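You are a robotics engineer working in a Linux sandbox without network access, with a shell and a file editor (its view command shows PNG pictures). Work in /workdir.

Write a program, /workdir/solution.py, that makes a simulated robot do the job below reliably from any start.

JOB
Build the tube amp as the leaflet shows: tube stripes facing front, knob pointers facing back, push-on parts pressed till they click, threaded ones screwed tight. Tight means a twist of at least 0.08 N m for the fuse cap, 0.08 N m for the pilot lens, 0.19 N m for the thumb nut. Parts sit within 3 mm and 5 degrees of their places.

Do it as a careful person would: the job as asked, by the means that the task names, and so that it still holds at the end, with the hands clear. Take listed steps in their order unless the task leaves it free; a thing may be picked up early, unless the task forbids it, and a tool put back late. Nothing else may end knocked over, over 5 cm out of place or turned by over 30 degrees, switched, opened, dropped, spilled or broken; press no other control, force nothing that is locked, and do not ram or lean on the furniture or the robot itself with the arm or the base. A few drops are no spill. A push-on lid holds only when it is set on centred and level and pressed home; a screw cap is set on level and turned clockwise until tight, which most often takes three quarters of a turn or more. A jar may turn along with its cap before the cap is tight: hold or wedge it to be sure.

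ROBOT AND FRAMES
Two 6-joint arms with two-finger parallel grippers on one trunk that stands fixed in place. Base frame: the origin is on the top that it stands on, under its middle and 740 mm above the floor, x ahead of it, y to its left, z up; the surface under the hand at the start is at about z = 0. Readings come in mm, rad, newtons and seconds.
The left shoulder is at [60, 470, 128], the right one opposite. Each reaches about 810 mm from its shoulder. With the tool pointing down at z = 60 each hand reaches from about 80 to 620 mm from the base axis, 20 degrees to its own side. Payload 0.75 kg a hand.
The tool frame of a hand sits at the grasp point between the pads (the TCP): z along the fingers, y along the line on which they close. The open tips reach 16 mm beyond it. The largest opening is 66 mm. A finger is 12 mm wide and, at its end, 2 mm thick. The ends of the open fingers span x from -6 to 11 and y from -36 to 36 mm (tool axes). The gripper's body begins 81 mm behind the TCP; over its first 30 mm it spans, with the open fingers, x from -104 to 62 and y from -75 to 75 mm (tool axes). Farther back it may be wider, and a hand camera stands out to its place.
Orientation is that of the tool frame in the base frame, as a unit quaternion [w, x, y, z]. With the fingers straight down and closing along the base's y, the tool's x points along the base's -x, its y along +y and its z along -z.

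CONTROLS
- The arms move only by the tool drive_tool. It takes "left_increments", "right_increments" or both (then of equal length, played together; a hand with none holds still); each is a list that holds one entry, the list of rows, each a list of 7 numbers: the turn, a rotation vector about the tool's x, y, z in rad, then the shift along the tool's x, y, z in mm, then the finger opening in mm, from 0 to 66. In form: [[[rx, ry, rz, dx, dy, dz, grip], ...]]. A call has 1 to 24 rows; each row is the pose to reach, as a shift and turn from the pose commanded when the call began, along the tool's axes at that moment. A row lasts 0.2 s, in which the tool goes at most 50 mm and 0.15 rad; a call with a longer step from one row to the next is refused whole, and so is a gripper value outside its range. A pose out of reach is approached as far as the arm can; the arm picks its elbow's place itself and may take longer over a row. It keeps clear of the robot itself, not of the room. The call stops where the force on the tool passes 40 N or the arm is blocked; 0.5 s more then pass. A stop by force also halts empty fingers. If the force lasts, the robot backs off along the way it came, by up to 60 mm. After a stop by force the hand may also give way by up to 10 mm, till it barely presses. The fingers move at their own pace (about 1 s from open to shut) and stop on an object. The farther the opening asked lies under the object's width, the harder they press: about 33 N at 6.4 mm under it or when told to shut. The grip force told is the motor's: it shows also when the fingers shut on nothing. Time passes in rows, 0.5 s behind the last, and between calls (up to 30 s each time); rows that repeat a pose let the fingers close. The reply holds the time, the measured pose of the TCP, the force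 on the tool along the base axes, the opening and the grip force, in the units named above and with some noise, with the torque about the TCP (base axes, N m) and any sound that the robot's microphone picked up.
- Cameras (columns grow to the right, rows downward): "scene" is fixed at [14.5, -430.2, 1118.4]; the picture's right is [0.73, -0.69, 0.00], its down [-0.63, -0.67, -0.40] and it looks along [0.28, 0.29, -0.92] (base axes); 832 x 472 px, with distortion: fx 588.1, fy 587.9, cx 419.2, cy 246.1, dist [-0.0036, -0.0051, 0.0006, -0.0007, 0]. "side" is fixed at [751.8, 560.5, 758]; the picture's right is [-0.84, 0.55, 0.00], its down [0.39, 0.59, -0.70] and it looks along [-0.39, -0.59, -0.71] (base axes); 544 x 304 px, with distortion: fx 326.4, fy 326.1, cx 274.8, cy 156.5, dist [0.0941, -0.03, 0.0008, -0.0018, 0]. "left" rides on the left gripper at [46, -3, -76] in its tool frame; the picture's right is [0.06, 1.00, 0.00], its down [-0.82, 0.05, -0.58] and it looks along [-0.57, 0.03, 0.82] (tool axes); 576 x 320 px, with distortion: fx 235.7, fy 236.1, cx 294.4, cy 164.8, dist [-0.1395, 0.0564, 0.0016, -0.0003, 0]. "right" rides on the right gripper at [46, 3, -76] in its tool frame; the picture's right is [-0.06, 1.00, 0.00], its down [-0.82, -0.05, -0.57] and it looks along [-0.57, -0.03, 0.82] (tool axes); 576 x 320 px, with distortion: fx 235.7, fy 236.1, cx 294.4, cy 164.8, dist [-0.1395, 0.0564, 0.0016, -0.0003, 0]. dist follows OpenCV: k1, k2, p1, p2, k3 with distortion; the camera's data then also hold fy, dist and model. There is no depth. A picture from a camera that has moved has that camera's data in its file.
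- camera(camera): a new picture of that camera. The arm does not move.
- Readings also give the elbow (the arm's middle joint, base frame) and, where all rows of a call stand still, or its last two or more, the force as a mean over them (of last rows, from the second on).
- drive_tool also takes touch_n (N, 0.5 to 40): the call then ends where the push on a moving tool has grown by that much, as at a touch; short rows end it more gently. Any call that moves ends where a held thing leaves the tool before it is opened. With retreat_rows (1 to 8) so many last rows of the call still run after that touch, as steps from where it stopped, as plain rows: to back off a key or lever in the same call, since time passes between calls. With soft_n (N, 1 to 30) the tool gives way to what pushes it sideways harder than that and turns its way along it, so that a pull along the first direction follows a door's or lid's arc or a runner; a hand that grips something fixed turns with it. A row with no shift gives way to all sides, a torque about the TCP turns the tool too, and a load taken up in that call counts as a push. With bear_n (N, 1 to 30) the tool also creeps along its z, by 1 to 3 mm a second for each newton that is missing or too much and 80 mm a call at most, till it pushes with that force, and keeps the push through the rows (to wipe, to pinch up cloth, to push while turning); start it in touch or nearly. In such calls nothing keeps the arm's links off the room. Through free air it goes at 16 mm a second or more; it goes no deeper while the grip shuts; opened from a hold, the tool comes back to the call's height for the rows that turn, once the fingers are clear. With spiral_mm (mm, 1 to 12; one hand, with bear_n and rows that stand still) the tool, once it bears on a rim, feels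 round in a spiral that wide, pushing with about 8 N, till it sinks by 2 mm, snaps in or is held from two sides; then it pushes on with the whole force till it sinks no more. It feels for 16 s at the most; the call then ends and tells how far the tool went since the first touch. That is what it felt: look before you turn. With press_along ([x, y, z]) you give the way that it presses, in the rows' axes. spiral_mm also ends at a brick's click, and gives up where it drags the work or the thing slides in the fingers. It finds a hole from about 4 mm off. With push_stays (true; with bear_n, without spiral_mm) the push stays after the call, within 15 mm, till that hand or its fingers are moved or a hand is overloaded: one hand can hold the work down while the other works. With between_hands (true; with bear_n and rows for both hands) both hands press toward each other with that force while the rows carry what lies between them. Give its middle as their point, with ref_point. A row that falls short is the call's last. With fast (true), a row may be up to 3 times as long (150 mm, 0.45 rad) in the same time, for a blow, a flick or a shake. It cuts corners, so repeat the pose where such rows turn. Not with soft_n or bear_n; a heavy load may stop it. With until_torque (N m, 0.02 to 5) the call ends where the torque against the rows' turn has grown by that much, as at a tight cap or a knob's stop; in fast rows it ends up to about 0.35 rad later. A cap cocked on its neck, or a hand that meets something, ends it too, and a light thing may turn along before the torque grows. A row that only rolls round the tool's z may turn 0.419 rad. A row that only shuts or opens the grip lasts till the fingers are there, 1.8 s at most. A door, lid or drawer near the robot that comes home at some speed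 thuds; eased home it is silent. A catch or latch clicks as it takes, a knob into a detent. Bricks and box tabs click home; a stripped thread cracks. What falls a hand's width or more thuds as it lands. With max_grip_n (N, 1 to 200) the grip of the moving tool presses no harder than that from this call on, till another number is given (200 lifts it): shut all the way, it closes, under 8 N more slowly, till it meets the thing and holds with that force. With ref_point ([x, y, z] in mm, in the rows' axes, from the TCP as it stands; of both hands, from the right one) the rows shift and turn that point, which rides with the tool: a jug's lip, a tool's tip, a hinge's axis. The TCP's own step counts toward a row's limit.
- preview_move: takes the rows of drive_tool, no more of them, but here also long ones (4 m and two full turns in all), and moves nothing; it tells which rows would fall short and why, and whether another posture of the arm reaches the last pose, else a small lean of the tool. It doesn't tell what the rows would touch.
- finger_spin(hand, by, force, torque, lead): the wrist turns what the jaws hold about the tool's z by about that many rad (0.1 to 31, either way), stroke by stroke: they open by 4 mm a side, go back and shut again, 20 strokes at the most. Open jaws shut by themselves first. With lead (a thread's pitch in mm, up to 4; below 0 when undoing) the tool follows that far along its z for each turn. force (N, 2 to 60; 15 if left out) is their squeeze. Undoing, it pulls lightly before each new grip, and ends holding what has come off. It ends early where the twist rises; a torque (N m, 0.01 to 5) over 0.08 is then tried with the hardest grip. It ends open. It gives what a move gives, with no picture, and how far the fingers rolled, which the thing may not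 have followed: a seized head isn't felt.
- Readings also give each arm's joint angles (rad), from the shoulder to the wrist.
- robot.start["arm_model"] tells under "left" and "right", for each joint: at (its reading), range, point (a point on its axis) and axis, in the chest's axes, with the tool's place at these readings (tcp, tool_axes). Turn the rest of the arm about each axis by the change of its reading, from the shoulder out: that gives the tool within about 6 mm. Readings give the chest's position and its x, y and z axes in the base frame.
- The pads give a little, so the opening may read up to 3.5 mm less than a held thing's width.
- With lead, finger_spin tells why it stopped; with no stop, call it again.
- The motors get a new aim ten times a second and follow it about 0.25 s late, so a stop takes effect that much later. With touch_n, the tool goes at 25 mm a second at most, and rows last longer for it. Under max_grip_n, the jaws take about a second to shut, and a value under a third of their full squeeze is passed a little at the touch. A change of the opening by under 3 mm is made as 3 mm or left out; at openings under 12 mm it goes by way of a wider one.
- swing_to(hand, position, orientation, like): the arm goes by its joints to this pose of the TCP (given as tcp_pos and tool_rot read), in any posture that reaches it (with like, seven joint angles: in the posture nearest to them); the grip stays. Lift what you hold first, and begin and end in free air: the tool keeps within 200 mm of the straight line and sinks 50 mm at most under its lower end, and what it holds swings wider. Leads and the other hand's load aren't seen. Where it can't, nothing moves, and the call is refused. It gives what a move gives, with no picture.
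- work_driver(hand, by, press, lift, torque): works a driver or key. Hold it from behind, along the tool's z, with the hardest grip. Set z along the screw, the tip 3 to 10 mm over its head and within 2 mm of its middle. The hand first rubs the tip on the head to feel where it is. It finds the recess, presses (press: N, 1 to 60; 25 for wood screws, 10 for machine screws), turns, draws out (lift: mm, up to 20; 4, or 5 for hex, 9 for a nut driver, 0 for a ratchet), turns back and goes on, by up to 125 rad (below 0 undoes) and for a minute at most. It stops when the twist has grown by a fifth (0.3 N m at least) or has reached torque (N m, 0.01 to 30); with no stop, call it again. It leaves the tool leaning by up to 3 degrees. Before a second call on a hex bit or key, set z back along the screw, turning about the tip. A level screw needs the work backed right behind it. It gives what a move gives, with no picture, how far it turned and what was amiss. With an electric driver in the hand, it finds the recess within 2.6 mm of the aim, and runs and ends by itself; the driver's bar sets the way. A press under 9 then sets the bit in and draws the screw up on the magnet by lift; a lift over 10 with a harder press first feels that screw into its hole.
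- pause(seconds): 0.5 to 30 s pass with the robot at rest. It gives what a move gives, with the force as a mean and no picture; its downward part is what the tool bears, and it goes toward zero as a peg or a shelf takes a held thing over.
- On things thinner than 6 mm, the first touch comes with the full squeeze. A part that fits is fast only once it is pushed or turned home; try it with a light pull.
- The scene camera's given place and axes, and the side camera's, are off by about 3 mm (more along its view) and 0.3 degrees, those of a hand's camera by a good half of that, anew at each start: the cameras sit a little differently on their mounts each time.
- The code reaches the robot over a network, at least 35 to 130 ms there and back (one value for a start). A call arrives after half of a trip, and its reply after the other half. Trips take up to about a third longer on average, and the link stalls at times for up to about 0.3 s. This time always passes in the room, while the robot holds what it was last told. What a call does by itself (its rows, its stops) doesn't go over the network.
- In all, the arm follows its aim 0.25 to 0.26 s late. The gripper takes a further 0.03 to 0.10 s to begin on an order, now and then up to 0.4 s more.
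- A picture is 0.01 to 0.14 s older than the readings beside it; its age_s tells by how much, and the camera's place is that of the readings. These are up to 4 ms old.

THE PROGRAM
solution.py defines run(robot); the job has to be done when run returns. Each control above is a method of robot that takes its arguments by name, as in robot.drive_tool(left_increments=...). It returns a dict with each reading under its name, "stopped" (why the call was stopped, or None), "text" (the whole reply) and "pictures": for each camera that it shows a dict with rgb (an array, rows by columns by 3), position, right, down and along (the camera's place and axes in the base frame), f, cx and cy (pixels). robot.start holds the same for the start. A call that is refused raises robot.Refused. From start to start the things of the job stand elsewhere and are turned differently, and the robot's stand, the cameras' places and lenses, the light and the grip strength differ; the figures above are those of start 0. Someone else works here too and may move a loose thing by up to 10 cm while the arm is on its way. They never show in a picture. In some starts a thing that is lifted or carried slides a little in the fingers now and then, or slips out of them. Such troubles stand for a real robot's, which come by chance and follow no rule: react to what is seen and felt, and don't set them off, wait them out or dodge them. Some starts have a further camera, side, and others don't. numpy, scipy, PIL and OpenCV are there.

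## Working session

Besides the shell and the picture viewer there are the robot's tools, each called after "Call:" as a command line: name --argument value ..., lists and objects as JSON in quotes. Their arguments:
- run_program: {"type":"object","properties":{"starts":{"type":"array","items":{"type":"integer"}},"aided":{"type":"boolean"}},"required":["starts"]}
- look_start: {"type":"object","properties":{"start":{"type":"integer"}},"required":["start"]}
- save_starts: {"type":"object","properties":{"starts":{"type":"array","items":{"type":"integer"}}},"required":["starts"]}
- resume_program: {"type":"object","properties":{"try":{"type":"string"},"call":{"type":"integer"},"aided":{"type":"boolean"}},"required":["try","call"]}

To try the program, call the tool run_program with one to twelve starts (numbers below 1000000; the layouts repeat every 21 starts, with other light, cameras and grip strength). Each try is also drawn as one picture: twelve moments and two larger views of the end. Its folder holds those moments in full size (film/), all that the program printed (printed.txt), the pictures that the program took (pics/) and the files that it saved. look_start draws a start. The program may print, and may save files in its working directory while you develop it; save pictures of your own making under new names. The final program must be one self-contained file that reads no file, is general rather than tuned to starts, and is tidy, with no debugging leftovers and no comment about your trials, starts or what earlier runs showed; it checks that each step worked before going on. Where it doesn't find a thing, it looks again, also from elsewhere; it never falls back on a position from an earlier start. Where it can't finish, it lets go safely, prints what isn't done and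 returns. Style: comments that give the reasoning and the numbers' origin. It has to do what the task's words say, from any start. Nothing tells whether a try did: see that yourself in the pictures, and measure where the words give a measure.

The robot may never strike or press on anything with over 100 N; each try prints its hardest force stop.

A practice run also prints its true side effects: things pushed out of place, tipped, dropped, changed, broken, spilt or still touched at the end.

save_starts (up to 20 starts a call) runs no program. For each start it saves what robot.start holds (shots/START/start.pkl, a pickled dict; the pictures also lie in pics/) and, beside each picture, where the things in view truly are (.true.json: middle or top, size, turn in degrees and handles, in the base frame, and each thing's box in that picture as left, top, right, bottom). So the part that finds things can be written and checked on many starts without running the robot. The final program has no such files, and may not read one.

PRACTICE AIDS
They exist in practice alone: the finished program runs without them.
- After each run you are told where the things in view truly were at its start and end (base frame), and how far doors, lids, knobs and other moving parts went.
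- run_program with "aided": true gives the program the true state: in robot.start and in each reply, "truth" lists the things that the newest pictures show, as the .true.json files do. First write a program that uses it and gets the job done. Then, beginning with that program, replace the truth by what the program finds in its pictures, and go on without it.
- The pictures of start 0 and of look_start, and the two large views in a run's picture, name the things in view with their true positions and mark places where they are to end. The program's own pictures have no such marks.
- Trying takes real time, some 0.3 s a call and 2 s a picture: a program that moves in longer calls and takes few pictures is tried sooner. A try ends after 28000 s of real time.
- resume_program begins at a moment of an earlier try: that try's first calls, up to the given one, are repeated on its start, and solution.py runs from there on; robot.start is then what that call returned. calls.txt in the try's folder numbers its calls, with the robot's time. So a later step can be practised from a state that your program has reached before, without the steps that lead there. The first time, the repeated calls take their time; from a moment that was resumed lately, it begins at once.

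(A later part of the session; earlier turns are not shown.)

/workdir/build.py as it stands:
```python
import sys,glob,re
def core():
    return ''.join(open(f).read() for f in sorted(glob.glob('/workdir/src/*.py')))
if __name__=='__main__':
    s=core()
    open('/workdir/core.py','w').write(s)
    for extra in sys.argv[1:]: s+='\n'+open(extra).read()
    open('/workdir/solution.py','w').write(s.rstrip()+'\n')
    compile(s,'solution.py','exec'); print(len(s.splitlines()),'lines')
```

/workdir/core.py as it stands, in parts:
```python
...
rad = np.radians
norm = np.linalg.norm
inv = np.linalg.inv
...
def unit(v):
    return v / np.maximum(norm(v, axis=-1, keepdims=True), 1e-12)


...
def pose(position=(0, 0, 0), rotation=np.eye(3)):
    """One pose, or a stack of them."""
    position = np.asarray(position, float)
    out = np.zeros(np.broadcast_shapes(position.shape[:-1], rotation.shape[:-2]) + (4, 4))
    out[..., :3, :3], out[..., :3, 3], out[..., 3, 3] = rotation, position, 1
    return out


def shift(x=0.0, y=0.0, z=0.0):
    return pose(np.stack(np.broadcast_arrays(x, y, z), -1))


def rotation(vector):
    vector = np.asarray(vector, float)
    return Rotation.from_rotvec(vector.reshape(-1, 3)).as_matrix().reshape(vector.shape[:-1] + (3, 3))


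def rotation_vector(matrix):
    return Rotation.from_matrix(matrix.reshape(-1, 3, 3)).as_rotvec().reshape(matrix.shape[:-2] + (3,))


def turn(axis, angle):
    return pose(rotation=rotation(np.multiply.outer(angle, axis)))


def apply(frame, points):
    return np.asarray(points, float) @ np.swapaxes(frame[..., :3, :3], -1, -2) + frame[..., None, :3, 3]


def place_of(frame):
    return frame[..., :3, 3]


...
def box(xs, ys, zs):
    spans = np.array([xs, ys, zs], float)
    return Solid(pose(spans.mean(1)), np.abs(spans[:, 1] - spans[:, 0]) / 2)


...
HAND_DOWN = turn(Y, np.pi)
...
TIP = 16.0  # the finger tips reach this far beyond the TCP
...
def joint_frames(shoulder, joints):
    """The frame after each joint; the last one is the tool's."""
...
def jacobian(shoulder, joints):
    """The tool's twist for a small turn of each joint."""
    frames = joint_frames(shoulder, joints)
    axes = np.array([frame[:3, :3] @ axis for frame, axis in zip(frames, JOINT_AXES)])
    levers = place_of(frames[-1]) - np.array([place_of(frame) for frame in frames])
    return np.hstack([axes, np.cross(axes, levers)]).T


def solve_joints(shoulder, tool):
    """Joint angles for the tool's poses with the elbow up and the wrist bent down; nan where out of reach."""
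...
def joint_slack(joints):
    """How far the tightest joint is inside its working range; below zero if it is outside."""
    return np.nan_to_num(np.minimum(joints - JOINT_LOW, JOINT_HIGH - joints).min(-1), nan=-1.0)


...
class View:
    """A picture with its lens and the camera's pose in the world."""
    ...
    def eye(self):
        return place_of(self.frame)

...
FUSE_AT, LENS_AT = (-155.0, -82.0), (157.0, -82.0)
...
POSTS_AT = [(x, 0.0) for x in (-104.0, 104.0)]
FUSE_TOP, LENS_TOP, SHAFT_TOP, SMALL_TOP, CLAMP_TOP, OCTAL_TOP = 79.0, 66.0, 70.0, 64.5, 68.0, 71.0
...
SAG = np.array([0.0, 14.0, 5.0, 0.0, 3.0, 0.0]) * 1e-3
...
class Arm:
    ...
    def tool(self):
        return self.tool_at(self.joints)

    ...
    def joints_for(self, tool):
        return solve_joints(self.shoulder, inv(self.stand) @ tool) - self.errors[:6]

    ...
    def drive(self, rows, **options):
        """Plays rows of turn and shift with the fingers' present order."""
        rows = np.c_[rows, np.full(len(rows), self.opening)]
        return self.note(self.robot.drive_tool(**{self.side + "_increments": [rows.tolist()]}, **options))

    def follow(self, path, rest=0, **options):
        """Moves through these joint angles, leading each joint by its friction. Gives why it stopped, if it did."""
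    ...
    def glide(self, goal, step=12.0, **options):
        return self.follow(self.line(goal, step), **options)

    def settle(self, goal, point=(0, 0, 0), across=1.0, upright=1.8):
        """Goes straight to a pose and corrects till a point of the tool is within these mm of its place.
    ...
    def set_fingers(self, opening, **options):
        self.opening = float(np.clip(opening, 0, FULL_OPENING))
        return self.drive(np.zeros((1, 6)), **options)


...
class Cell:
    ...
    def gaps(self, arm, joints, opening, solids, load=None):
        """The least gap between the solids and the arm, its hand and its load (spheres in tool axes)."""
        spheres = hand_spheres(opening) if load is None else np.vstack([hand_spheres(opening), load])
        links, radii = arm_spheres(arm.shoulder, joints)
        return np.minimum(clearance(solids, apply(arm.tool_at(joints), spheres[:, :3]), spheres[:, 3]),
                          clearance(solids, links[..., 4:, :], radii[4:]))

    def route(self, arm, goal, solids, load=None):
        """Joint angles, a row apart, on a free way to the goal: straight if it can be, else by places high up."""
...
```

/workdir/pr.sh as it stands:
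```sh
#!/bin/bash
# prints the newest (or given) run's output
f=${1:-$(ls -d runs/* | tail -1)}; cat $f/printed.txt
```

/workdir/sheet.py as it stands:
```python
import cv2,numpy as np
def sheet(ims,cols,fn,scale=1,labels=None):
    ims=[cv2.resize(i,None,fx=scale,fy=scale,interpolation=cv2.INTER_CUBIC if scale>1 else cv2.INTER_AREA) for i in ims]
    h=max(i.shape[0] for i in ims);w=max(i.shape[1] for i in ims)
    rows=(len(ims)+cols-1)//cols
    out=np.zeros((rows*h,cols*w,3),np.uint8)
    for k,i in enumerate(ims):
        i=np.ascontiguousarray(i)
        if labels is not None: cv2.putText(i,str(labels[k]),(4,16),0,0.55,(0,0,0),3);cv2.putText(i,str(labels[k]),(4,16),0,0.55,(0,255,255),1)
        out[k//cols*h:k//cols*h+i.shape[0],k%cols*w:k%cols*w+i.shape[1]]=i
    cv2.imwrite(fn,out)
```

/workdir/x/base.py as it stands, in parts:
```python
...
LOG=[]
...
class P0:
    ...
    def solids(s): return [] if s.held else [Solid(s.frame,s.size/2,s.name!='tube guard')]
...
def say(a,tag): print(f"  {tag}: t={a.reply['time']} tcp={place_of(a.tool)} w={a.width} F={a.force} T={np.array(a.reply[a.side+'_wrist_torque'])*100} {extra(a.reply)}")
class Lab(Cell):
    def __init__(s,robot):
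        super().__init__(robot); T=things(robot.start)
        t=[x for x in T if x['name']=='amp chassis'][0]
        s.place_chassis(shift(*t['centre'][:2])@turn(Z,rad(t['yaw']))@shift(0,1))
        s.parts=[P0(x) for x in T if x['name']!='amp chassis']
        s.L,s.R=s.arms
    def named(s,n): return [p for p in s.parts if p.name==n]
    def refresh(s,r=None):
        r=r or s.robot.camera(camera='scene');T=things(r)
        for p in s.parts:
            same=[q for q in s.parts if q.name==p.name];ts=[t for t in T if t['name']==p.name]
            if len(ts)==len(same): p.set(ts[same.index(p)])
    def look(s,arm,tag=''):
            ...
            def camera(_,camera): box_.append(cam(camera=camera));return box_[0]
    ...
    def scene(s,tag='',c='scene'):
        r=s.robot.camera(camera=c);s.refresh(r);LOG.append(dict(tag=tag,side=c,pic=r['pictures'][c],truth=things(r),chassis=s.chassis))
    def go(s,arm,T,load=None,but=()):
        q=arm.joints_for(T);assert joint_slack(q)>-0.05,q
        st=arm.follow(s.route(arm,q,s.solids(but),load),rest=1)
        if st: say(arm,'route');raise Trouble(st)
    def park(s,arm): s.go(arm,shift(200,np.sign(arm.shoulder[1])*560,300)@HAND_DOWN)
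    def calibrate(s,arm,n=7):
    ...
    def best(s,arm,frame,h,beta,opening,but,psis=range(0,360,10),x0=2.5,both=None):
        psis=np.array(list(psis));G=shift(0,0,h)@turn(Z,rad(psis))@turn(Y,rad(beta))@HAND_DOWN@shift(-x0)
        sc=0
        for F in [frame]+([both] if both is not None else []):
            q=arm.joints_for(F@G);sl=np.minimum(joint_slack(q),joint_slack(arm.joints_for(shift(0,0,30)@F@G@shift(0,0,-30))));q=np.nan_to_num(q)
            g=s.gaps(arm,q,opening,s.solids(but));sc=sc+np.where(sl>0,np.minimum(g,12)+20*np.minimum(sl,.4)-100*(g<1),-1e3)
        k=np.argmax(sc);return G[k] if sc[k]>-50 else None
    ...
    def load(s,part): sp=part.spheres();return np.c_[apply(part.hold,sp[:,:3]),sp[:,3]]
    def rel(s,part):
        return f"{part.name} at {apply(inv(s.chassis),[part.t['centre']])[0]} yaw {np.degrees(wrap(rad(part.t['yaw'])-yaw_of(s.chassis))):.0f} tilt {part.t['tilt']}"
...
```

Call:
run_program --starts '[4]' --aided true

```text
start 4: the program ran to its end; ended at 277 s after 178 calls; force stops 3, the hardest at 44 N; side effects: amp big tube1 is still touched; picture: runs/014_start4/film.png
truly, at the start (base frame, mm): amp chassis middle [304.0, -70.0, 90.0], turned -85.0 degrees; tube guard middle [343.0, -455.0, 24.0], turned 1.0 degrees; small tube middle [233.0, 313.0, 38.0], turned -92.0 degrees; tube shield middle [361.0, 307.0, 39.0], turned -92.0 degrees; small tube middle [231.0, 251.0, 38.0], turned -92.0 degrees; tube shield middle [376.0, 247.0, 23.0], turned 32.0 degrees; small tube middle [228.0, 189.0, 38.0], turned -92.0 degrees; tube shield middle [356.0, 183.0, 39.0], turned -92.0 degrees; power tube middle [295.0, 248.0, 56.0], turned -67.0 degrees; power tube middle [292.0, 186.0, 56.0],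 turned -127.0 degrees; rectifier tube middle [306.0, 463.0, 15.0], turned 103.0 degrees; filter capacitor middle [415.0, 327.0, 22.0], turned 141.0 degrees; filter capacitor middle [421.0, 212.0, 46.0], turned -92.0 degrees; amp knob middle [246.0, -329.0, 17.0], turned -139.0 degrees; amp knob middle [306.0, -327.0, 17.0], turned -59.0 degrees; amp knob middle [366.0, -326.0, 17.0], turned -19.0 degrees
truly, at the end (base frame, mm): amp chassis middle [304.0, -70.0, 90.0], turned -85.0 degrees; tube guard middle [343.0, -455.0, 24.0], turned 1.0 degrees; small tube middle [235.0, 28.0, 86.0], turned 24.0 degrees; tube shield middle [235.0, 28.0, 89.0], turned -47.0 degrees; small tube middle [239.0, -18.0, 86.0], turned -76.0 degrees; tube shield middle [374.0, 248.0, 23.0], turned 32.0 degrees; small tube middle [226.0, 191.0, 38.0], turned -92.0 degrees; tube shield middle [354.0, 185.0, 39.0], turned -92.0 degrees; power tube middle [299.0, -12.0, 104.0], turned -82.0 degrees; power tube middle [291.0, 188.0, 99.0], turned -127.0 degrees; rectifier tube middle [306.0, 463.0, 15.0], turned 103.0 degrees; filter capacitor middle [414.0, 328.0, 22.0], turned 141.0 degrees; filter capacitor middle [375.0, -34.0, 95.0], turned -67.0 degrees; amp knob middle [246.0, -329.0, 17.0], turned -139.0 degrees; amp knob middle [306.0, -327.0, 17.0], turned -59.0 degrees; amp knob middle [366.0, -326.0, 17.0], turned -19.0 degrees
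[155.  75. -34.] 
       at [-27.8  71.7  96. ] yaw 12 tilt 5
  => filter capacitor at [-29.7  72.9  95. ] yaw 16 tilt 0
  bear 15 {}: t=194.0 tcp=[375.6 -29.9 148.6] w=0.0 F=[ 6.  -7.6 19. ] T=[15.  6. -3.] 
   filter capacitor at [-27.6  73.7  95. ] yaw 10 tilt 3
  bear 22 {}: t=196.8 tcp=[376.  -31.4 148.5] w=0.0 F=[ 7.  -7.8 26.5] T=[14.  8. -7.] 
   filter capacitor at [-26.6  73.6  95. ] yaw 10 tilt 5
  bear 30 {}: t=199.6 tcp=[376.2 -32.7 148.6] w=0.0 F=[ 7.3 -7.6 35. ] T=[ 8.  9. -5.] 
   filter capacitor at [-26.6  73.6  95. ] yaw 10 tilt 6
  push: t=201.7 tcp=[377.  -35.  149.8] w=0.3 F=[-4.5  4.7 -0.3] T=[-19. -15.   9.] stopped in row 7 (left hand): the force on the tool passed its limit at 40 N (the readings are from after the stop)
   filter capacitor at [-25.5  74.5  96. ] yaw 10 tilt 8
  => filter capacitor at [-29.7  72.9  95. ] yaw 18 tilt 0
POWER TUBE 25 (0, 0, 0)
  grip: t=210.9 tcp=[292.4 251.3  83.7] w=27.6 F=[-2.3  0.4  4.6] T=[0. 0. 4.] 
   power tube at [-57.1  -0.  123. ] yaw 0 tilt 4
  bear 12 {'spiral_mm': 4}: t=226.9 tcp=[297.7  -8.3 130.4] w=27.2 F=[-2.2  3.7  2.6] T=[-5. 10.  6.] the left tool went since the first touch: [-1.2, 1.2, -12.9] | stopped in row 4 (left hand): it sank and bears again, or is held from two sides
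       at [-57.3  -2.  104. ] yaw -1 tilt 2
  bear 18 {}: t=229.7 tcp=[298.1 -11.5 129.6] w=27.2 F=[ 0.8  1.5 19.5] T=[35. 40. -5.] 
       at [-55.3  -2.2 104. ] yaw 0 tilt 5
  bear 24 {}: t=232.5 tcp=[298.3 -13.1 129.8] w=27.2 F=[-0.3  3.5 27. ] T=[ 29.  44. -13.] 
       at [-54.3  -2.3 105. ] yaw 1 tilt 6
  => power tube at [-58.2  -0.9 104. ] yaw -6 tilt 0
  bear 15 {}: t=251.8 tcp=[293.  -11.2 164.3] w=0.0 F=[ 3.  -8.3 18.2] T=[16.  7.  6.] 
   power tube at [-56.2  -1.1 104. ] yaw -6 tilt 3
  bear 22 {}: t=254.6 tcp=[294.  -12.7 164.3] w=0.0 F=[-0.2 -5.8 26.9] T=[10.  6.  8.] 
   power tube at [-55.1  -0.2 104. ] yaw -6 tilt 5
  bear 30 {}: t=257.4 tcp=[294.7 -13.9 164.6] w=0.0 F=[ 1.1 -6.1 34.3] T=[13.  3.  8.] 
   power tube at [-55.1  -0.2 104. ] yaw -5 tilt 6
  push: t=259.6 tcp=[295.3 -13.9 165.3] w=0.6 F=[-3.1  7.9 -0.9] T=[-18.  -2.  -4.] stopped in row 8 (left hand): the force on the tool passed its limit at 40 N (the readings are from after the stop)
   power tube at [-55.1   0.8 105. ] yaw -5 tilt 5
  => power tube at [-58.2  -0.9 104. ] yaw 3 tilt 0
POWER TUBE 25 (0, 0, 6)
  grip: t=275.0 tcp=[292.5 187.8  84.2] w=27.0 F=[ 0.5 -0.7  4.3] T=[14.  6. -9.] 
TROUBLE no free way for the left arm
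```

```bash
cd /workdir && ./pr.sh | head -70
```

```text
SMALL TUBE 25 (0, 0, 0)
  grip: t=48.5 tcp=[234.3 312.7  51.4] w=18.9 F=[ 0.1 -0.1  4.7] T=[ 3. -5. -5.] 
   small tube at [-103.6  -60.2   97. ] yaw 110 tilt 0
  bear 12 {}: t=65.8 tcp=[238.   26.4  99.1] w=18.8 F=[-3.   5.4 18.3] T=[28. 19.  2.] heard: snap
       at [-103.6  -61.2   86. ] yaw 109 tilt 1
  => small tube at [-103.6  -61.2   86. ] yaw 109 tilt 0
SMALL TUBE 30 (0, 0, 0)
  grip: t=77.8 tcp=[228.2 251.   54.3] w=19.6 F=[-1.  -0.7 -0.9] T=[ 9. -9.  1.] 
   small tube at [-56.4 -60.3  94. ] yaw 9 tilt 1
  bear 12 {'spiral_mm': 4}: t=95.7 tcp=[234.7 -17.9 101.6] w=19.6 F=[ -0.2 -11.    8.3] T=[44. 21. 19.] the left tool went since the first touch: [-2.2, 3.8, -7.5] | heard: snap | stopped in row 4 (left hand): it sank and bears again, or is held from two sides
       at [-57.5 -61.2  86. ] yaw 9 tilt 0
  => small tube at [-57.5 -61.2  86. ] yaw 9 tilt 0
TUBE SHIELD 45 (0, 0, 0)
  grip: t=112.1 tcp=[362.5 308.7  53.7] w=27.2 F=[ 4.6 -0.4  4.7] T=[  5.  10. -12.] 
   tube shield at [-103.6  -60.2  150. ] yaw 22 tilt 0
  bear 3 {}: t=123.9 tcp=[236.8  26.9 142.9] w=27.2 F=[ 1.2 -0.3  2.9] T=[ 14.  12. -18.] 
       at [-103.6  -60.2  128. ] yaw 22 tilt 0
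  bear 3 {}: t=126.8 tcp=[236.4  27.  131.2] w=27.2 F=[0.9 0.1 3.8] T=[ 13.  14. -22.] 
       at [-103.6  -60.2  116. ] yaw 22 tilt 0
  bear 3 {}: t=129.6 tcp=[235.9  27.8 117.5] w=27.2 F=[ 0.9 -0.4  4. ] T=[ 10.  17. -23.] 
       at [-104.6  -61.1  103. ] yaw 22 tilt 0
  => tube shield at [-103.6  -61.2   89. ] yaw 38 tilt 0
TUBE SHIELD -45 (0, 0, 0)
TROUBLE the left arm was stopped: stopped in row 2 (left hand): the force on the tool passed its limit at 44 N (the readings are from after the stop); the commanded pose is now the measured one
FILTER CAPACITOR 45 (0, 0, 0)
  grip: t=162.3 tcp=[421.1 215.5  66.6] w=25.8 F=[2.7 1.  6.4] T=[  9.   9. -12.] 
   filter capacitor at [-29.6  73.9 111. ] yaw 10 tilt 2
  bear 12 {'spiral_mm': 4}: t=176.3 tcp=[373.7 -35.5 115.4] w=25.8 F=[-5.6  4.6 -0.1] T=[-5. -7. 18.] the left tool went since the first touch: [-1.3, -0.2, -8.6] | stopped in row 4 (left hand): it sank and bears again, or is held from two sides
       at [-29.8  71.9  96. ] yaw 11 tilt 2
  bear 18 {}: t=179.1 tcp=[373.3 -37.2 115.7] w=25.8 F=[ 5.1  1.  20.4] T=[119.  61. -32.] 
       at [-28.8  71.8  95. ] yaw 12 tilt 3
  bear 24 {}: t=182.0 tcp=[373.3 -38.4 115.6] w=25.8 F=[ 4.5  0.7 25.6] T=[155.  75. -34.] 
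       at [-27.8  71.7  96. ] yaw 12 tilt 5
  => filter capacitor at [-29.7  72.9  95. ] yaw 16 tilt 0
  bear 15 {}: t=194.0 tcp=[375.6 -29.9 148.6] w=0.0 F=[ 6.  -7.6 19. ] T=[15.  6. -3.] 
   filter capacitor at [-27.6  73.7  95. ] yaw 10 tilt 3
  bear 22 {}: t=196.8 tcp=[376.  -31.4 148.5] w=0.0 F=[ 7.  -7.8 26.5] T=[14.  8. -7.] 
   filter capacitor at [-26.6  73.6  95. ] yaw 10 tilt 5
  bear 30 {}: t=199.6 tcp=[376.2 -32.7 148.6] w=0.0 F=[ 7.3 -7.6 35. ] T=[ 8.  9. -5.] 
   filter capacitor at [-26.6  73.6  95. ] yaw 10 tilt 6
  push: t=201.7 tcp=[377.  -35.  149.8] w=0.3 F=[-4.5  4.7 -0.3] T=[-19. -15.   9.] stopped in row 7 (left hand): the force on the tool passed its limit at 40 N (the readings are from after the stop)
   filter capacitor at [-25.5  74.5  96. ] yaw 10 tilt 8
  => filter capacitor at [-29.7  72.9  95. ] yaw 18 tilt 0
POWER TUBE 25 (0, 0, 0)
  grip: t=210.9 tcp=[292.4 251.3  83.7] w=27.6 F=[-2.3  0.4  4.6] T=[0. 0. 4.] 
   power tube at [-57.1  -0.  123. ] yaw 0 tilt 4
  bear 12 {'spiral_mm': 4}: t=226.9 tcp=[297.7  -8.3 130.4] w=27.2 F=[-2.2  3.7  2.6] T=[-5. 10.  6.] the left tool went since the first touch: [-1.2, 1.2, -12.9] | stopped in row 4 (left hand): it sank and bears again, or is held from two sides
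       at [-57.3  -2.  104. ] yaw -1 tilt 2
  bear 18 {}: t=229.7 tcp=[298.1 -11.5 129.6] w=27.2 F=[ 0.8  1.5 19.5] T=[35. 40. -5.] 
       at [-55.3  -2.2 104. ] yaw 0 tilt 5
  bear 24 {}: t=232.5 tcp=[298.3 -13.1 129.8] w=27.2 F=[-0.3  3.5 27. ] T=[ 29.  44. -13.] 
       at [-54.3  -2.3 105. ] yaw 1 tilt 6
  => power tube at [-58.2  -0.9 104. ] yaw -6 tilt 0
  bear 15 {}: t=251.8 tcp=[293.  -11.2 164.3] w=0.0 F=[ 3.  -8.3 18.2] T=[16.  7.  6.] 
   power tube at [-56.2  -1.1 104. ] yaw -6 tilt 3
  bear 22 {}: t=254.6 tcp=[294.  -12.7 164.3] w=0.0 F=[-0.2 -5.8 26.9] T=[10.  6.  8.] 
   power tube at [-55.1  -0.2 104. ] yaw -6 tilt 5
  bear 30 {}: t=257.4 tcp=[294.7 -13.9 164.6] w=0.0 F=[ 1.1 -6.1 34.3] T=[13.  3.  8.] 
   power tube at [-55.1  -0.2 104. ] yaw -5 tilt 6
  push: t=259.6 tcp=[295.3 -13.9 165.3] w=0.6 F=[-3.1  7.9 -0.9] T=[-18.  -2.  -4.] stopped in row 8 (left hand): the force on the tool passed its limit at 40 N (the readings are from after the stop)
   power tube at [-55.1   0.8 105. ] yaw -5 tilt 5
  => power tube at [-58.2  -0.9 104. ] yaw 3 tilt 0
POWER TUBE 25 (0, 0, 6)
  grip: t=275.0 tcp=[292.5 187.8  84.2] w=27.0 F=[ 0.5 -0.7  4.3] T=[14.  6. -9.] 
TROUBLE no free way for the left arm
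```

```bash
cd /workdir && cat runs/014_start4/calls.txt | sed -n 88,100p; ls runs/014_start4/film; cat > t3.py <<'E'
from dv import *
L=pickle.load(open(f'runs/014_start4/log.pkl','rb'))
print([(i,l['tag']) for i,l in enumerate(L) if l['tag'].startswith(('pre ','held ','after'))])
k=[i for i,l in enumerate(L) if l['tag'].startswith(('pre tube sh','pre filter','held tube','held filter','near power','near tube','pre power','near filter'))]
print([L[i]['tool'][:3,2:] .T for i in k[3:4]])
sheet([L[i]['pic']['rgb'][...,::-1] for i in k[:9]],3,'v/a.png',1,[f"{i} {L[i]['tag']}" for i in k])
E
python3 t3.py
```

```text
88 143.5 s drive_tool
89 145.0 s drive_tool
90 146.0 s drive_tool
91 147.0 s drive_tool
92 148.1 s drive_tool
93 149.0 s drive_tool
94 153.9 s drive_tool
95 158.1 s drive_tool
96 158.2 s camera
97 159.7 s drive_tool
98 161.1 s drive_tool
99 162.3 s drive_tool
100 164.2 s drive_tool
00_0s.png
01_21s.png
02_41s.png
03_55s.png
04_73s.png
05_96s.png
06_119s.png
07_145s.png
08_176s.png
09_200s.png
10_241s.png
11_277s.png
[(7, 'pre small tube'), (8, 'held small tube'), (13, 'after small tube'), (14, 'pre small tube'), (15, 'held small tube'), (20, 'after small tube'), (21, 'pre tube shield'), (22, 'held tube shield'), (29, 'after tube shield'), (30, 'pre tube shield'), (31, 'pre filter capacitor'), (32, 'held filter capacitor'), (39, 'after filter capacitor'), (44, 'after tips'), (45, 'pre power tube'), (46, 'held power tube'), (53, 'after power tube'), (58, 'after tips'), (59, 'pre power tube'), (60, 'held power tube')]
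[array([[ -0.56,  -0.43,  -0.71],
       [381.42, 203.09, 106.54]])]
```

View /workdir/v/a.png

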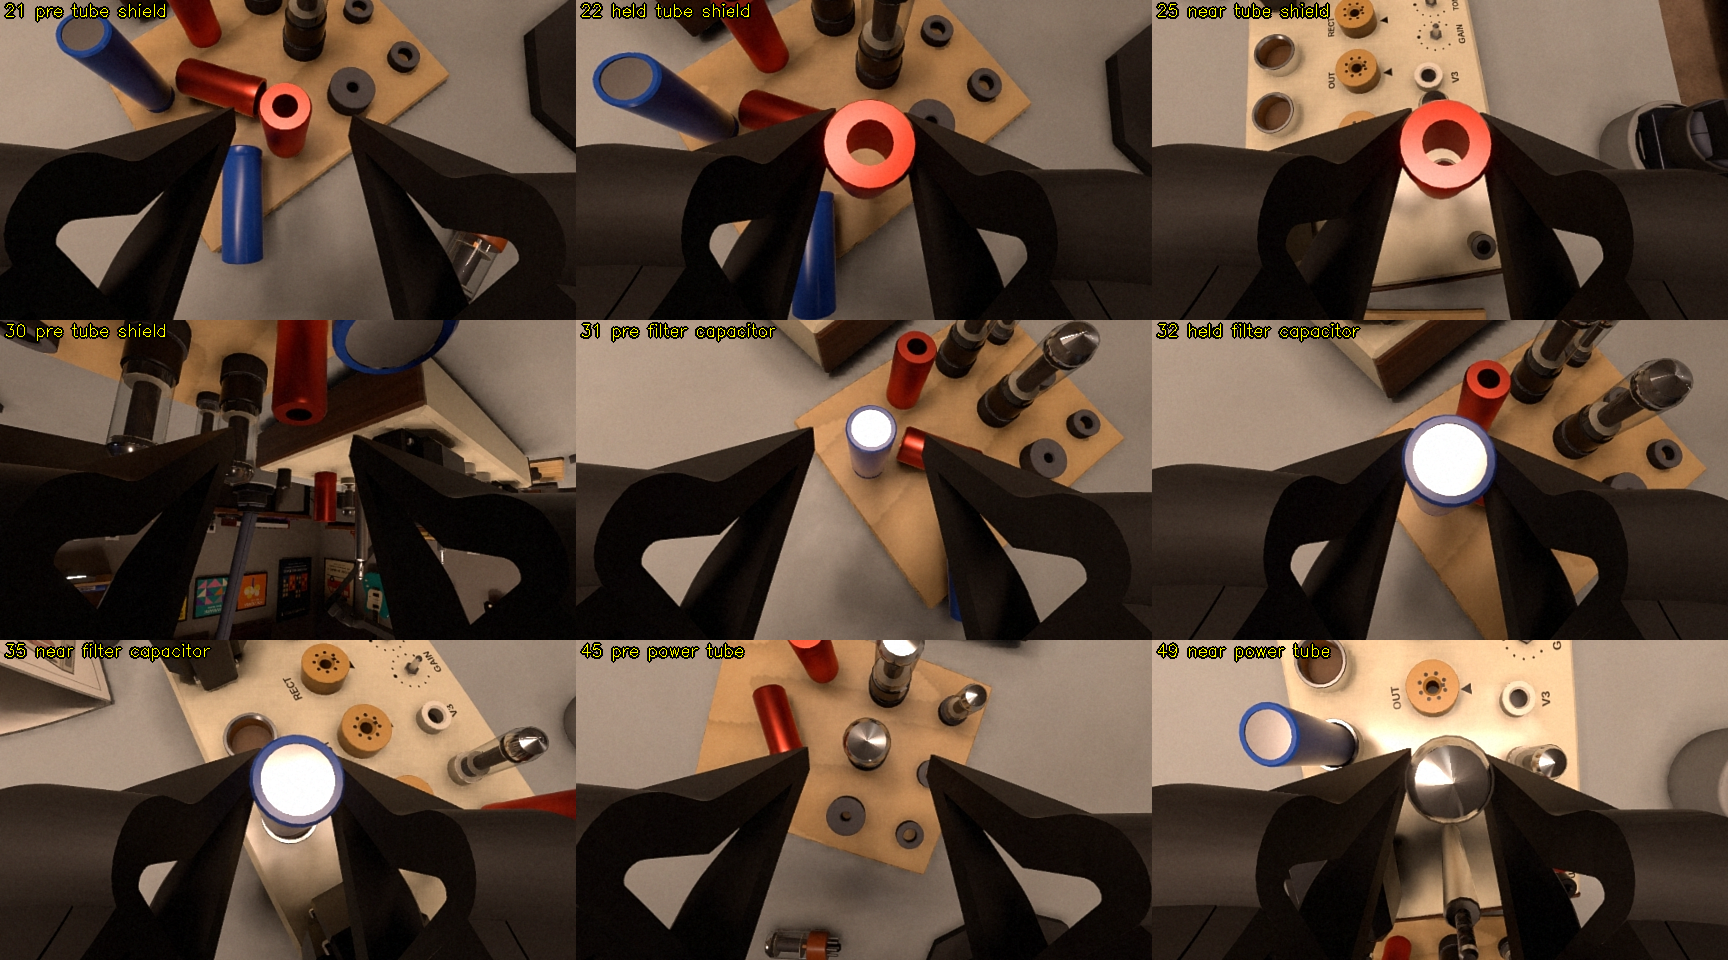

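```bash
cd /workdir
cat > x/e3.py <<'E'
def orbit(c,arm,tgt,tag,n,dist=(110,150),tilts=(0,65)):
    rng=c.random;N=1500;az=rng.uniform(0,7,N)
    # camera direction, then roll
    d=rotation(np.c_[np.cos(az),np.sin(az),0*az]*rad(rng.uniform(*tilts,N))[:,None])
    cam=pose(rotation=d)@turn(Z,rng.uniform(0,7,N))@HAND_DOWN
    cam[:,:3,3]=tgt-(cam[:,:3,:3]@unit(np.array([0,-.28,1])))*rng.uniform(*dist,N)[:,None]
    T=cam@inv(arm.mount);q=arm.joints_for(T);ok=joint_slack(q)>.05;q,cam=q[ok],cam[ok]
    ok=c.gaps(arm,q,66,c.solids()+[box((150,560),(-500,-230),(0,32))])>=14;q,cam=q[ok],cam[ok];D=unit(place_of(cam)-tgt);used=[]
    for i in range(n):
        if not len(q):break
        sc=(np.min([norm(D-u,axis=1) for u in used],0) if used else D[:,2])-.05*np.abs(q-arm.joints).max(1)
        for k in np.argsort(-sc)[:5]:
            try: arm.follow(c.route(arm,q[k],c.solids()+[box((150,560),(-500,-230),(0,32))]),rest=2);c.look(arm,tag);used.append(D[k]);break
            except Trouble: pass
def run2(robot):
    c=Lab(robot);L,R=c.L,c.R
    c.park(L);c.calibrate(R,8);c.park(R);c.scene('parked')
    v=View(LOG[-1]['pic'])
    def ground(u,z):
        d=v.frame[:3,:3]@np.r_[(np.array(u)-v.centre)/v.focal,1];p=v.eye+d*(z-v.eye[2])/d[2];return p-[3,5,0]
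    for tag,u,z in(('lens',(521,352),25),('nut',(560,295),14),('nut2',(446,386),8),('fuse',(505,303),10)): orbit(c,R,ground(u,z),tag,6)
    orbit(c,R,place_of(c.named('amp knob')[0].frame),'knob',6)
    g=place_of(c.named('tube guard')[0].frame);orbit(c,R,g+[100,0,0],'guard',3,(120,170));orbit(c,R,g,'guard',3,(160,220))
    for tag,at in(('fuseh',(*FUSE_AT,FUSE_TOP)),('lensh',(*LENS_AT,LENS_TOP)),('stud',(*POSTS_AT[0],170))): orbit(c,R,apply(c.chassis,[at])[0],tag,4)
    # stiffness: hold a post
    G=c.best(R,c.chassis@shift(*POSTS_AT[0],150),8,20,36,[]) if 0 else None
    F=c.chassis@shift(*POSTS_AT[0],156)@turn(Z,rad(40))@turn(Y,rad(15))@HAND_DOWN@shift(-2)
    R.opening=36;c.go(R,shift(0,0,50)@F);R.glide(shift(0,0,15)@F);R.settle(F);R.set_fingers(0);say(R,'post')
    cmd=R.tool@np.eye(4);base=joint_frames(R.shoulder,R.joints+R.friction-SAG)[-1];cur=np.eye(4);rec=[]
    for k in range(6):
        for s in(1,-1,0):
            w=np.zeros(6);w[k]=s*(.05 if k<3 else 7);nxt=pose(w[3:],rotation(w[:3]));rel=inv(cur)@nxt;cur=nxt;row=np.r_[rotation_vector(rel[:3,:3]),place_of(rel)]
            r=R.drive(np.array([row/2,row,row,row]))
            if r['stopped']: print(r['stopped'])
            rec.append((solve_joints(R.shoulder,base@cur),R.joints,np.r_[np.array(r['right_wrist_torque'])*1000,r['right_mean force']]))
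    pickle.dump(rec,open('k.pkl','wb'))
    R.set_fingers(40);R.glide(shift(0,0,50)@R.tool);R.opening=66;c.park(R);c.calibrate(L,8)
    for n,k in(('small tube',0),('power tube',1),('rectifier tube',0),('tube shield',0),('tube shield',2),('filter capacitor',1)):
        orbit(c,L,place_of(c.named(n)[k].frame),n,6,(130,170),(0,80))
E
python3 build.py x/base.py x/e3.py
```

```text
893 lines
```

Call:
run_program --starts '[0]' --aided true

```text
start 0: the program ran to its end; ended at 599 s after 282 calls; force stops 0; side effects: none; picture: runs/015_start0/film.png
truly, at the start (base frame, mm): amp chassis middle [307.0, -47.0, 90.0], turned 5.0 degrees; tube guard middle [351.0, -458.0, 24.0], turned -1.0 degrees; small tube middle [244.0, 307.0, 38.0], turned -90.0 degrees; tube shield middle [435.0, 213.0, 23.0], turned -47.0 degrees; small tube middle [244.0, 245.0, 38.0], turned -90.0 degrees; tube shield middle [427.0, 325.0, 23.0], turned 166.0 degrees; small tube middle [244.0, 183.0, 38.0], turned -90.0 degrees; tube shield middle [372.0, 183.0, 39.0], turned -90.0 degrees; power tube middle [308.0, 245.0, 56.0], turned -65.0 degrees; power tube middle [308.0, 183.0, 56.0], turned -125.0 degrees; rectifier tube middle [308.0, 307.0, 52.0], turned -75.0 degrees; filter capacitor middle [398.0, 279.0, 22.0], turned 79.0 degrees; filter capacitor middle [432.0, 157.0, 22.0], turned 144.0 degrees; amp knob middle [257.0, -329.0, 17.0], turned -141.0 degrees; amp knob middle [317.0, -330.0, 17.0], turned -61.0 degrees; amp knob middle [377.0, -330.0, 17.0], turned -21.0 degrees
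truly, at the end (base frame, mm): amp chassis middle [307.0, -47.0, 90.0], turned 5.0 degrees; tube guard middle [351.0, -458.0, 24.0], turned -1.0 degrees; small tube middle [244.0, 307.0, 38.0], turned -90.0 degrees; tube shield middle [435.0, 213.0, 23.0], turned -47.0 degrees; small tube middle [244.0, 245.0, 38.0], turned -90.0 degrees; tube shield middle [427.0, 325.0, 23.0], turned 166.0 degrees; small tube middle [244.0, 183.0, 38.0], turned -90.0 degrees; tube shield middle [372.0, 183.0, 39.0], turned -90.0 degrees; power tube middle [308.0, 245.0, 56.0], turned -65.0 degrees; power tube middle [308.0, 183.0, 56.0], turned -125.0 degrees; rectifier tube middle [308.0, 307.0, 52.0], turned -75.0 degrees; filter capacitor middle [398.0, 279.0, 22.0], turned 79.0 degrees; filter capacitor middle [432.0, 157.0, 22.0], turned 144.0 degrees; amp knob middle [257.0, -329.0, 17.0], turned -141.0 degrees; amp knob middle [317.0, -330.0, 17.0], turned -61.0 degrees; amp knob middle [377.0, -330.0, 17.0], turned -21.0 degrees
  post: t=319.6 tcp=[205.4 -53.4 157.1] w=13.4 F=[2.3 6.3 0. ] T=[-22.  19.   3.]
```

```bash
cd /workdir && cat > t3.py <<'E'
from dv import *
rec=pickle.load(open('runs/015_start0/k.pkl','rb'));sh=np.array([60,-470,128.])
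e=np.array([r[0]-r[1] for r in rec]);tau=np.array([jacobian(sh,r[1]).T@r[2] for r in rec])/1000
for j in range(6):
    A=np.c_[e[:,j],np.ones(len(e))];x=np.linalg.lstsq(A,tau[:,j],rcond=None)[0];print(j,x,np.std(tau[:,j]),np.std(tau[:,j]-A@x),np.ptp(e[:,j]))
L=pickle.load(open(f'runs/015_start0/log.pkl','rb'))
import collections
print({t:[i for i,l in enumerate(L) if l['tag']==t] for t in dict.fromkeys(l['tag'] for l in L)})
ims=[];lab=[]
for i,l in enumerate(L):
    if l['tag'] in('lens','nut','nut2','fuse','knob','fuseh','lensh','stud'):
        ims.append(l['pic']['rgb'][30:170,222:362,::-1]);lab.append(i)
sheet(ims,12,'v/a.png',1.1,lab)
E
python3 t3.py
```

```text
0 [-116.02    0.04] 0.6599426190903214 0.40973016521981687 0.022412912901826232
1 [164.72   6.39] 3.135950505524779 2.8594228828930133 0.025275024096929555
2 [-363.86   -2.51] 4.640356309383076 1.0305395778059814 0.036930009622630156
3 [-40.99  -0.05] 0.28584157069079397 0.18308179611143052 0.02059803914962853
4 [43.1   0.39] 2.140395114207528 2.075564869748038 0.03593308964415609
5 [-11.85  -0.07] 0.08860635056854708 0.03351079925500505 0.02846037461195211
{'cal': [0, 1, 2, 3, 4, 5, 6, 7, 57, 58, 59, 60, 61, 62, 63, 64], 'parked': [8], 'lens': [9, 10, 11, 12, 13, 14], 'nut': [15, 16, 17, 18, 19, 20], 'nut2': [21, 22, 23, 24, 25, 26], 'fuse': [27, 28, 29, 30, 31, 32], 'knob': [33, 34, 35, 36, 37, 38], 'guard': [39, 40, 41, 42, 43, 44], 'fuseh': [45, 46, 47, 48], 'lensh': [49, 50, 51, 52], 'stud': [53, 54, 55, 56], 'small tube': [65, 66, 67, 68, 69, 70], 'power tube': [71, 72, 73, 74, 75, 76], 'rectifier tube': [77, 78, 79, 80, 81, 82], 'tube shield': [83, 84, 85, 86, 87, 88, 89, 90, 91, 92, 93, 94], 'filter capacitor': [95, 96, 97, 98, 99, 100]}
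```

View /workdir/v/a.png

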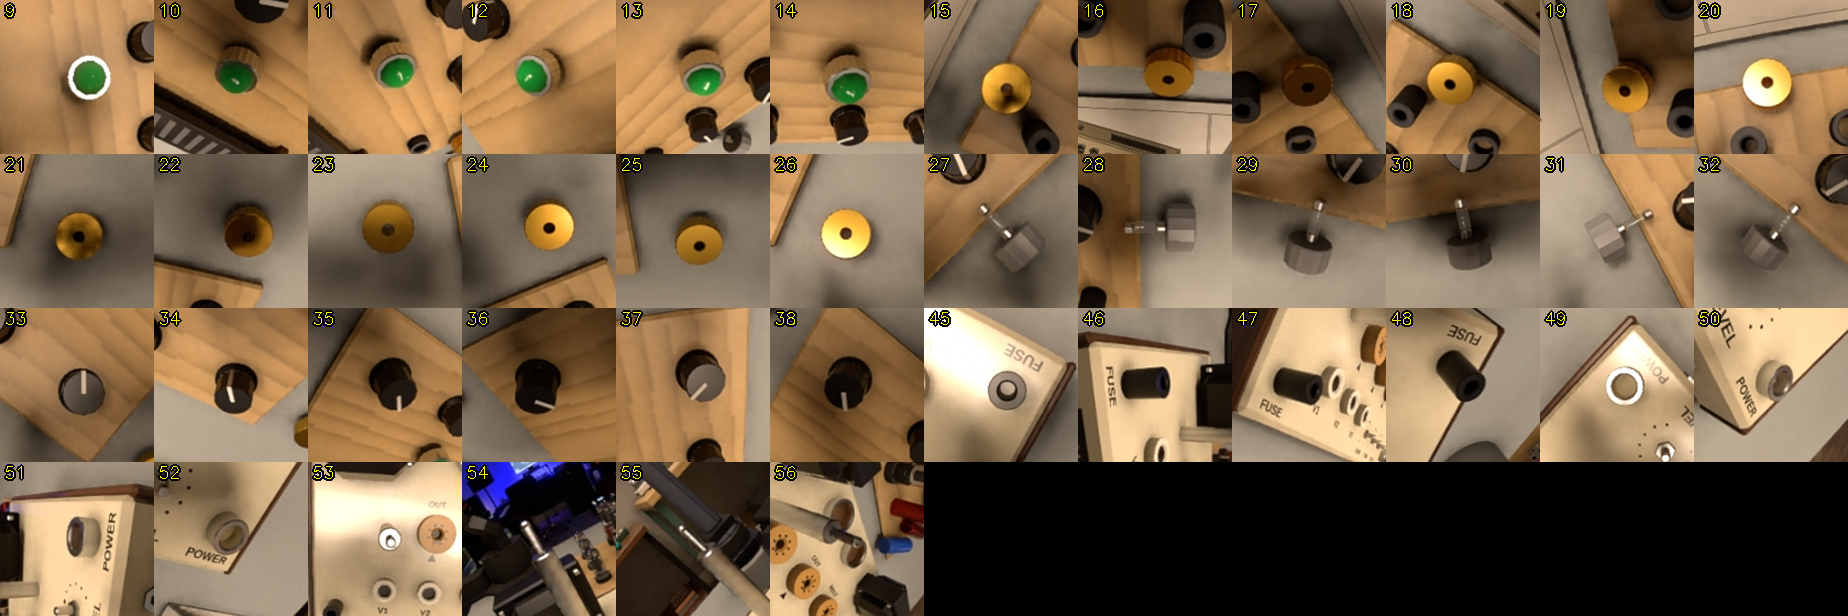

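```bash
cd /workdir && cat > t3.py <<'E'
from dv import *
np.set_printoptions(precision=1)
rec=pickle.load(open('runs/015_start0/k.pkl','rb'));sh=np.array([60,-470,128.])
e=np.array([r[0]-r[1] for r in rec]);tau=np.array([jacobian(sh,r[1]).T@r[2] for r in rec])/1000
print(rec[0][1])
for r,a,b in zip(rec,e,tau): print(a*1e3,b,(r[1]-rec[0][1])*1e3,r[2][3:],r[2][:3]/1e3)
E
python3 t3.py
```

```text
[1.2 0.5 1.2 0.1 1.7 0.4]
[  0.3 -20.9 -22.5  -6.    8.   10.9] [ 0.5  5.6  6.2  0.3  1.4 -0.1] [0. 0. 0. 0. 0. 0.] [ -5.4 -12.4 -15.2] [0.8 0.1 0. ]
[ -6.1 -34.5   1.7  13.7 -18.8  -7.2] [ 0.1 -0.3 -2.5 -0.3 -1.4  0. ] [-32.7 -14.5  24.4  67.9 -25.  -11.9] [ 3.5 10.1  2.7] [-0.7 -0.3  0.2]
[ -2.1 -21.8 -17.7   2.5   3.6  -3. ] [ 0.9  4.2  4.6 -0.1  1.1 -0. ] [-17.1 -13.4  19.3  35.1 -21.8  -0.3] [ -5.   -8.4 -11.1] [ 0.3 -0.3 -0. ]
[ -4.4 -18.9 -21.9   8.4  10.3   0.7] [ 0.9  5.6  5.8 -0.3  1.3 -0.1] [-21.9  20.2 -28.   46.6  33.9  -6.2] [ -5.8 -11.3 -14.6] [ 0.4 -0.3  0.1]
[ -1.4 -35.1   3.   -1.1 -22.3   4.4] [ 0.1 -0.4 -2.6  0.2 -1.6 -0.1] [-10.3 -35.8  49.3  21.2 -58.2  -3.6] [ 3.5 10.3  2.6] [-0.4  0.2  0.2]
[ -5.2 -14.9 -25.9   8.3  13.6   0.2] [ 0.8  5.1  5.8 -0.3  1.5 -0.1] [-14.  -20.4  27.5  29.3 -31.9  -3.5] [ -5.4 -11.4 -13.5] [ 0.4 -0.3  0.1]
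[ -4.9 -16.7 -22.9   7.3   8.9   9.6] [ 0.7  4.9  5.6 -0.2  1.4 -0.2] [-14.3 -18.6  24.6  30.3 -27.1  37.2] [ -5.  -11.1 -13. ] [ 0.4 -0.2  0.1]
[ -4.7 -19.4 -18.6   6.    2.8 -14.1] [ 0.5  4.1  4.7 -0.4  1.4  0.1] [-14.5 -15.9  20.2  31.6 -21.  -39.1] [ -4.5  -9.3 -10.6] [ 0.1 -0.4 -0.1]
[ -4.1 -18.9 -19.    5.    2.9  10.3] [ 0.4  2.3  2.8 -0.2  0.7 -0.2] [-15.1 -16.4  20.7  32.6 -21.1 -13.5] [-2.6 -6.5 -6.6] [ 0.4 -0.2  0.2]
[  1.3 -36.3   5.9   4.9   3.9   5.5] [-0.8  0.6 -5.6 -0.4 -4.7 -0.1] [-15.3 -24.   30.8  33.3 -32.8  -4.8] [10.3 23.6  1.1] [-0.4 -0.1  0.2]
[ -7.8 -11.  -29.9   1.1 -16.1  -0. ] [ 1.3  3.2  8.1 -0.1  4.7 -0.1] [-16.4   1.4  -5.   35.9   9.4  -6.9] [-11.2 -25.3  -9.8] [ 0.2 -0.2  0.1]
[ -3.4 -33.6   2.7   3.  -22.2   2.7] [-0.2 -1.1 -2.5 -0.1 -1.  -0.1] [-15.8  -1.7  -1.   34.6   4.   -5.9] [3.6 8.2 4.3] [-0.5  0.1  0.2]
[  9.2 -23.4 -14.6   7.6 -16.6  14.4] [-1.1  1.8  4.6 -0.7  2.6 -0.3] [-14.7  -1.7  -1.2  32.2   4.   -3.1] [ -2.4 -16.2  -5.9] [0.3 0.1 0.2]
[-13.2 -34.    5.2  -6.9 -12.   -7.1] [ 1.4 -0.3 -3.8  0.6 -2.7  0. ] [-19.7 -10.9  13.   42.3 -11.5 -10.8] [ 2.4 16.6  2.8] [-0.5 -0.1  0.1]
[ -0.  -23.2 -12.5  -3.4  -5.2   7.1] [ 0.5  0.8  1.4  0.   0.5 -0.1] [-19.1 -12.1  14.2  41.  -13.1 -10.4] [-2.3 -3.7 -2.6] [ 0.2 -0.1  0.1]
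[  0.8 -14.6  -1.6  -1.2 -10.2   1.2] [-0.2 -2.6 -4.4  0.  -1.7 -0. ] [-18.1 -23.7  30.9  38.7 -32.7  -5.7] [ 4.8 11.8  8. ] [-0.5  0.   0.1]
[ -3.  -26.3 -31.   -1.1   8.2   2.8] [ 1.  10.4  9.6 -0.4  1.6 -0.1] [-18.   -5.3   3.9  38.9  -1.3  -4.6] [ -7.1 -14.5 -25.7] [ 0.5 -0.2  0.1]
[ -1.2 -30.   -2.2  -1.2 -16.9   1.4] [-0.4 -0.2 -2.3 -0.1 -1.4 -0.1] [-18.   -5.3   3.9  38.9  -1.3  -4.6] [4.2 9.2 2.2] [-0.5  0.1  0.1]
```

```bash
cd /workdir && grep -n "" runs/014_start4/calls.txt | sed -n 160,172p && python3 - <<'E'
s=open('x/base.py').read()
s=s.replace("class Lab(Cell):\n    def __init__(s,robot):\n","""class Resumed:
    def __init__(s,robot):
        s.r=robot;st=dict(robot.pause(seconds=2));P={}
        for c in('left','right','scene'): r=robot.camera(camera=c);P.update(r['pictures'])
        if 'truth' in r: st['truth']=r['truth']
        st['pictures']=P;st['arm_model']={h:{'point':[0,[60,y,0]]} for h,y in(('left',470),('right',-470))};s.start=st
    def __getattr__(s,n): return getattr(s.r,n)
class Lab(Cell):
    def __init__(s,robot):
        if 'arm_model' not in robot.start or robot.start.get('time',1)>0: robot=Resumed(robot)
""")
s+='''
def straight(c,arm,p,point,goal,forces=(8,14,20,26,30,30)):
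    drift=np.zeros(3)
    for k,n in enumerate(forces):
        off=goal-apply(arm.tool,[point])[0];off[2]=0
        if k==0: off*=0
        Rm=arm.tool[:3,:3].T;row=np.r_[0,0,0,Rm@off*1.3]
        arm.drive(np.array([row/2]+[row]*7),bear_n=n,press_along=(Rm@-Z).tolist(),push_stays=True);arm.friction=SAG.copy()
        say(arm,f'straight {n} {(apply(arm.tool,[point])[0]-goal)[:2]}');ok='snap' in arm.reply['text'];c.refresh(arm.reply);print('     ',c.rel(p)[len(p.name):])
        if ok: return True
def tips2(c,arm,p,beta,opening):
    F=pose(p.t['centre']);G=c.best(arm,F,p.size[2]/2+3+TIP*np.cos(rad(beta)),beta,opening,[p],x0=2)
    if G is None: print('no pose');return
    G=shift(0,0,-TIP*np.cos(rad(beta)))@G
    T=F@G@shift(0,0,-TIP);arm.opening=opening;c.go(arm,shift(0,0,25)@T);arm.glide(shift(0,0,8)@T);arm.settle(T,(2,0,TIP))
    if not straight(c,arm,p,(2,0,TIP),place_of(F)):
        arm.glide(shift(0,0,-6)@arm.tool,step=.5);say(arm,'push');c.refresh();print(c.rel(p))
    arm.glide(shift(0,0,40)@arm.tool);c.look(arm,'after tips');print('  =>',c.rel(p))
'''
open('x/base.py','w').write(s)
E
cat > x/e1.py <<'E'
def run2(robot):
    c=Lab(robot);L,R=c.L,c.R
    c.park(L);c.calibrate(R,5)
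    for n,o in(('filter capacitor',0),('power tube',8),('tube shield',17)):
        p=max(c.named(n),key=lambda p:p.t['centre'][2]);print(c.rel(p));tips2(c,R,p,0,o)
E
python3 build.py x/base.py x/e1.py
```

```text
160:160 251.8 s drive_tool
161:161 251.9 s camera
162:162 254.6 s drive_tool
163:163 254.7 s camera
164:164 257.4 s drive_tool
165:165 257.5 s camera
166:166 259.6 s drive_tool
167:167 259.7 s camera
168:168 261.2 s drive_tool
169:169 261.3 s camera
170:170 266.1 s drive_tool
171:171 270.8 s drive_tool
172:172 270.9 s camera
885 lines
```

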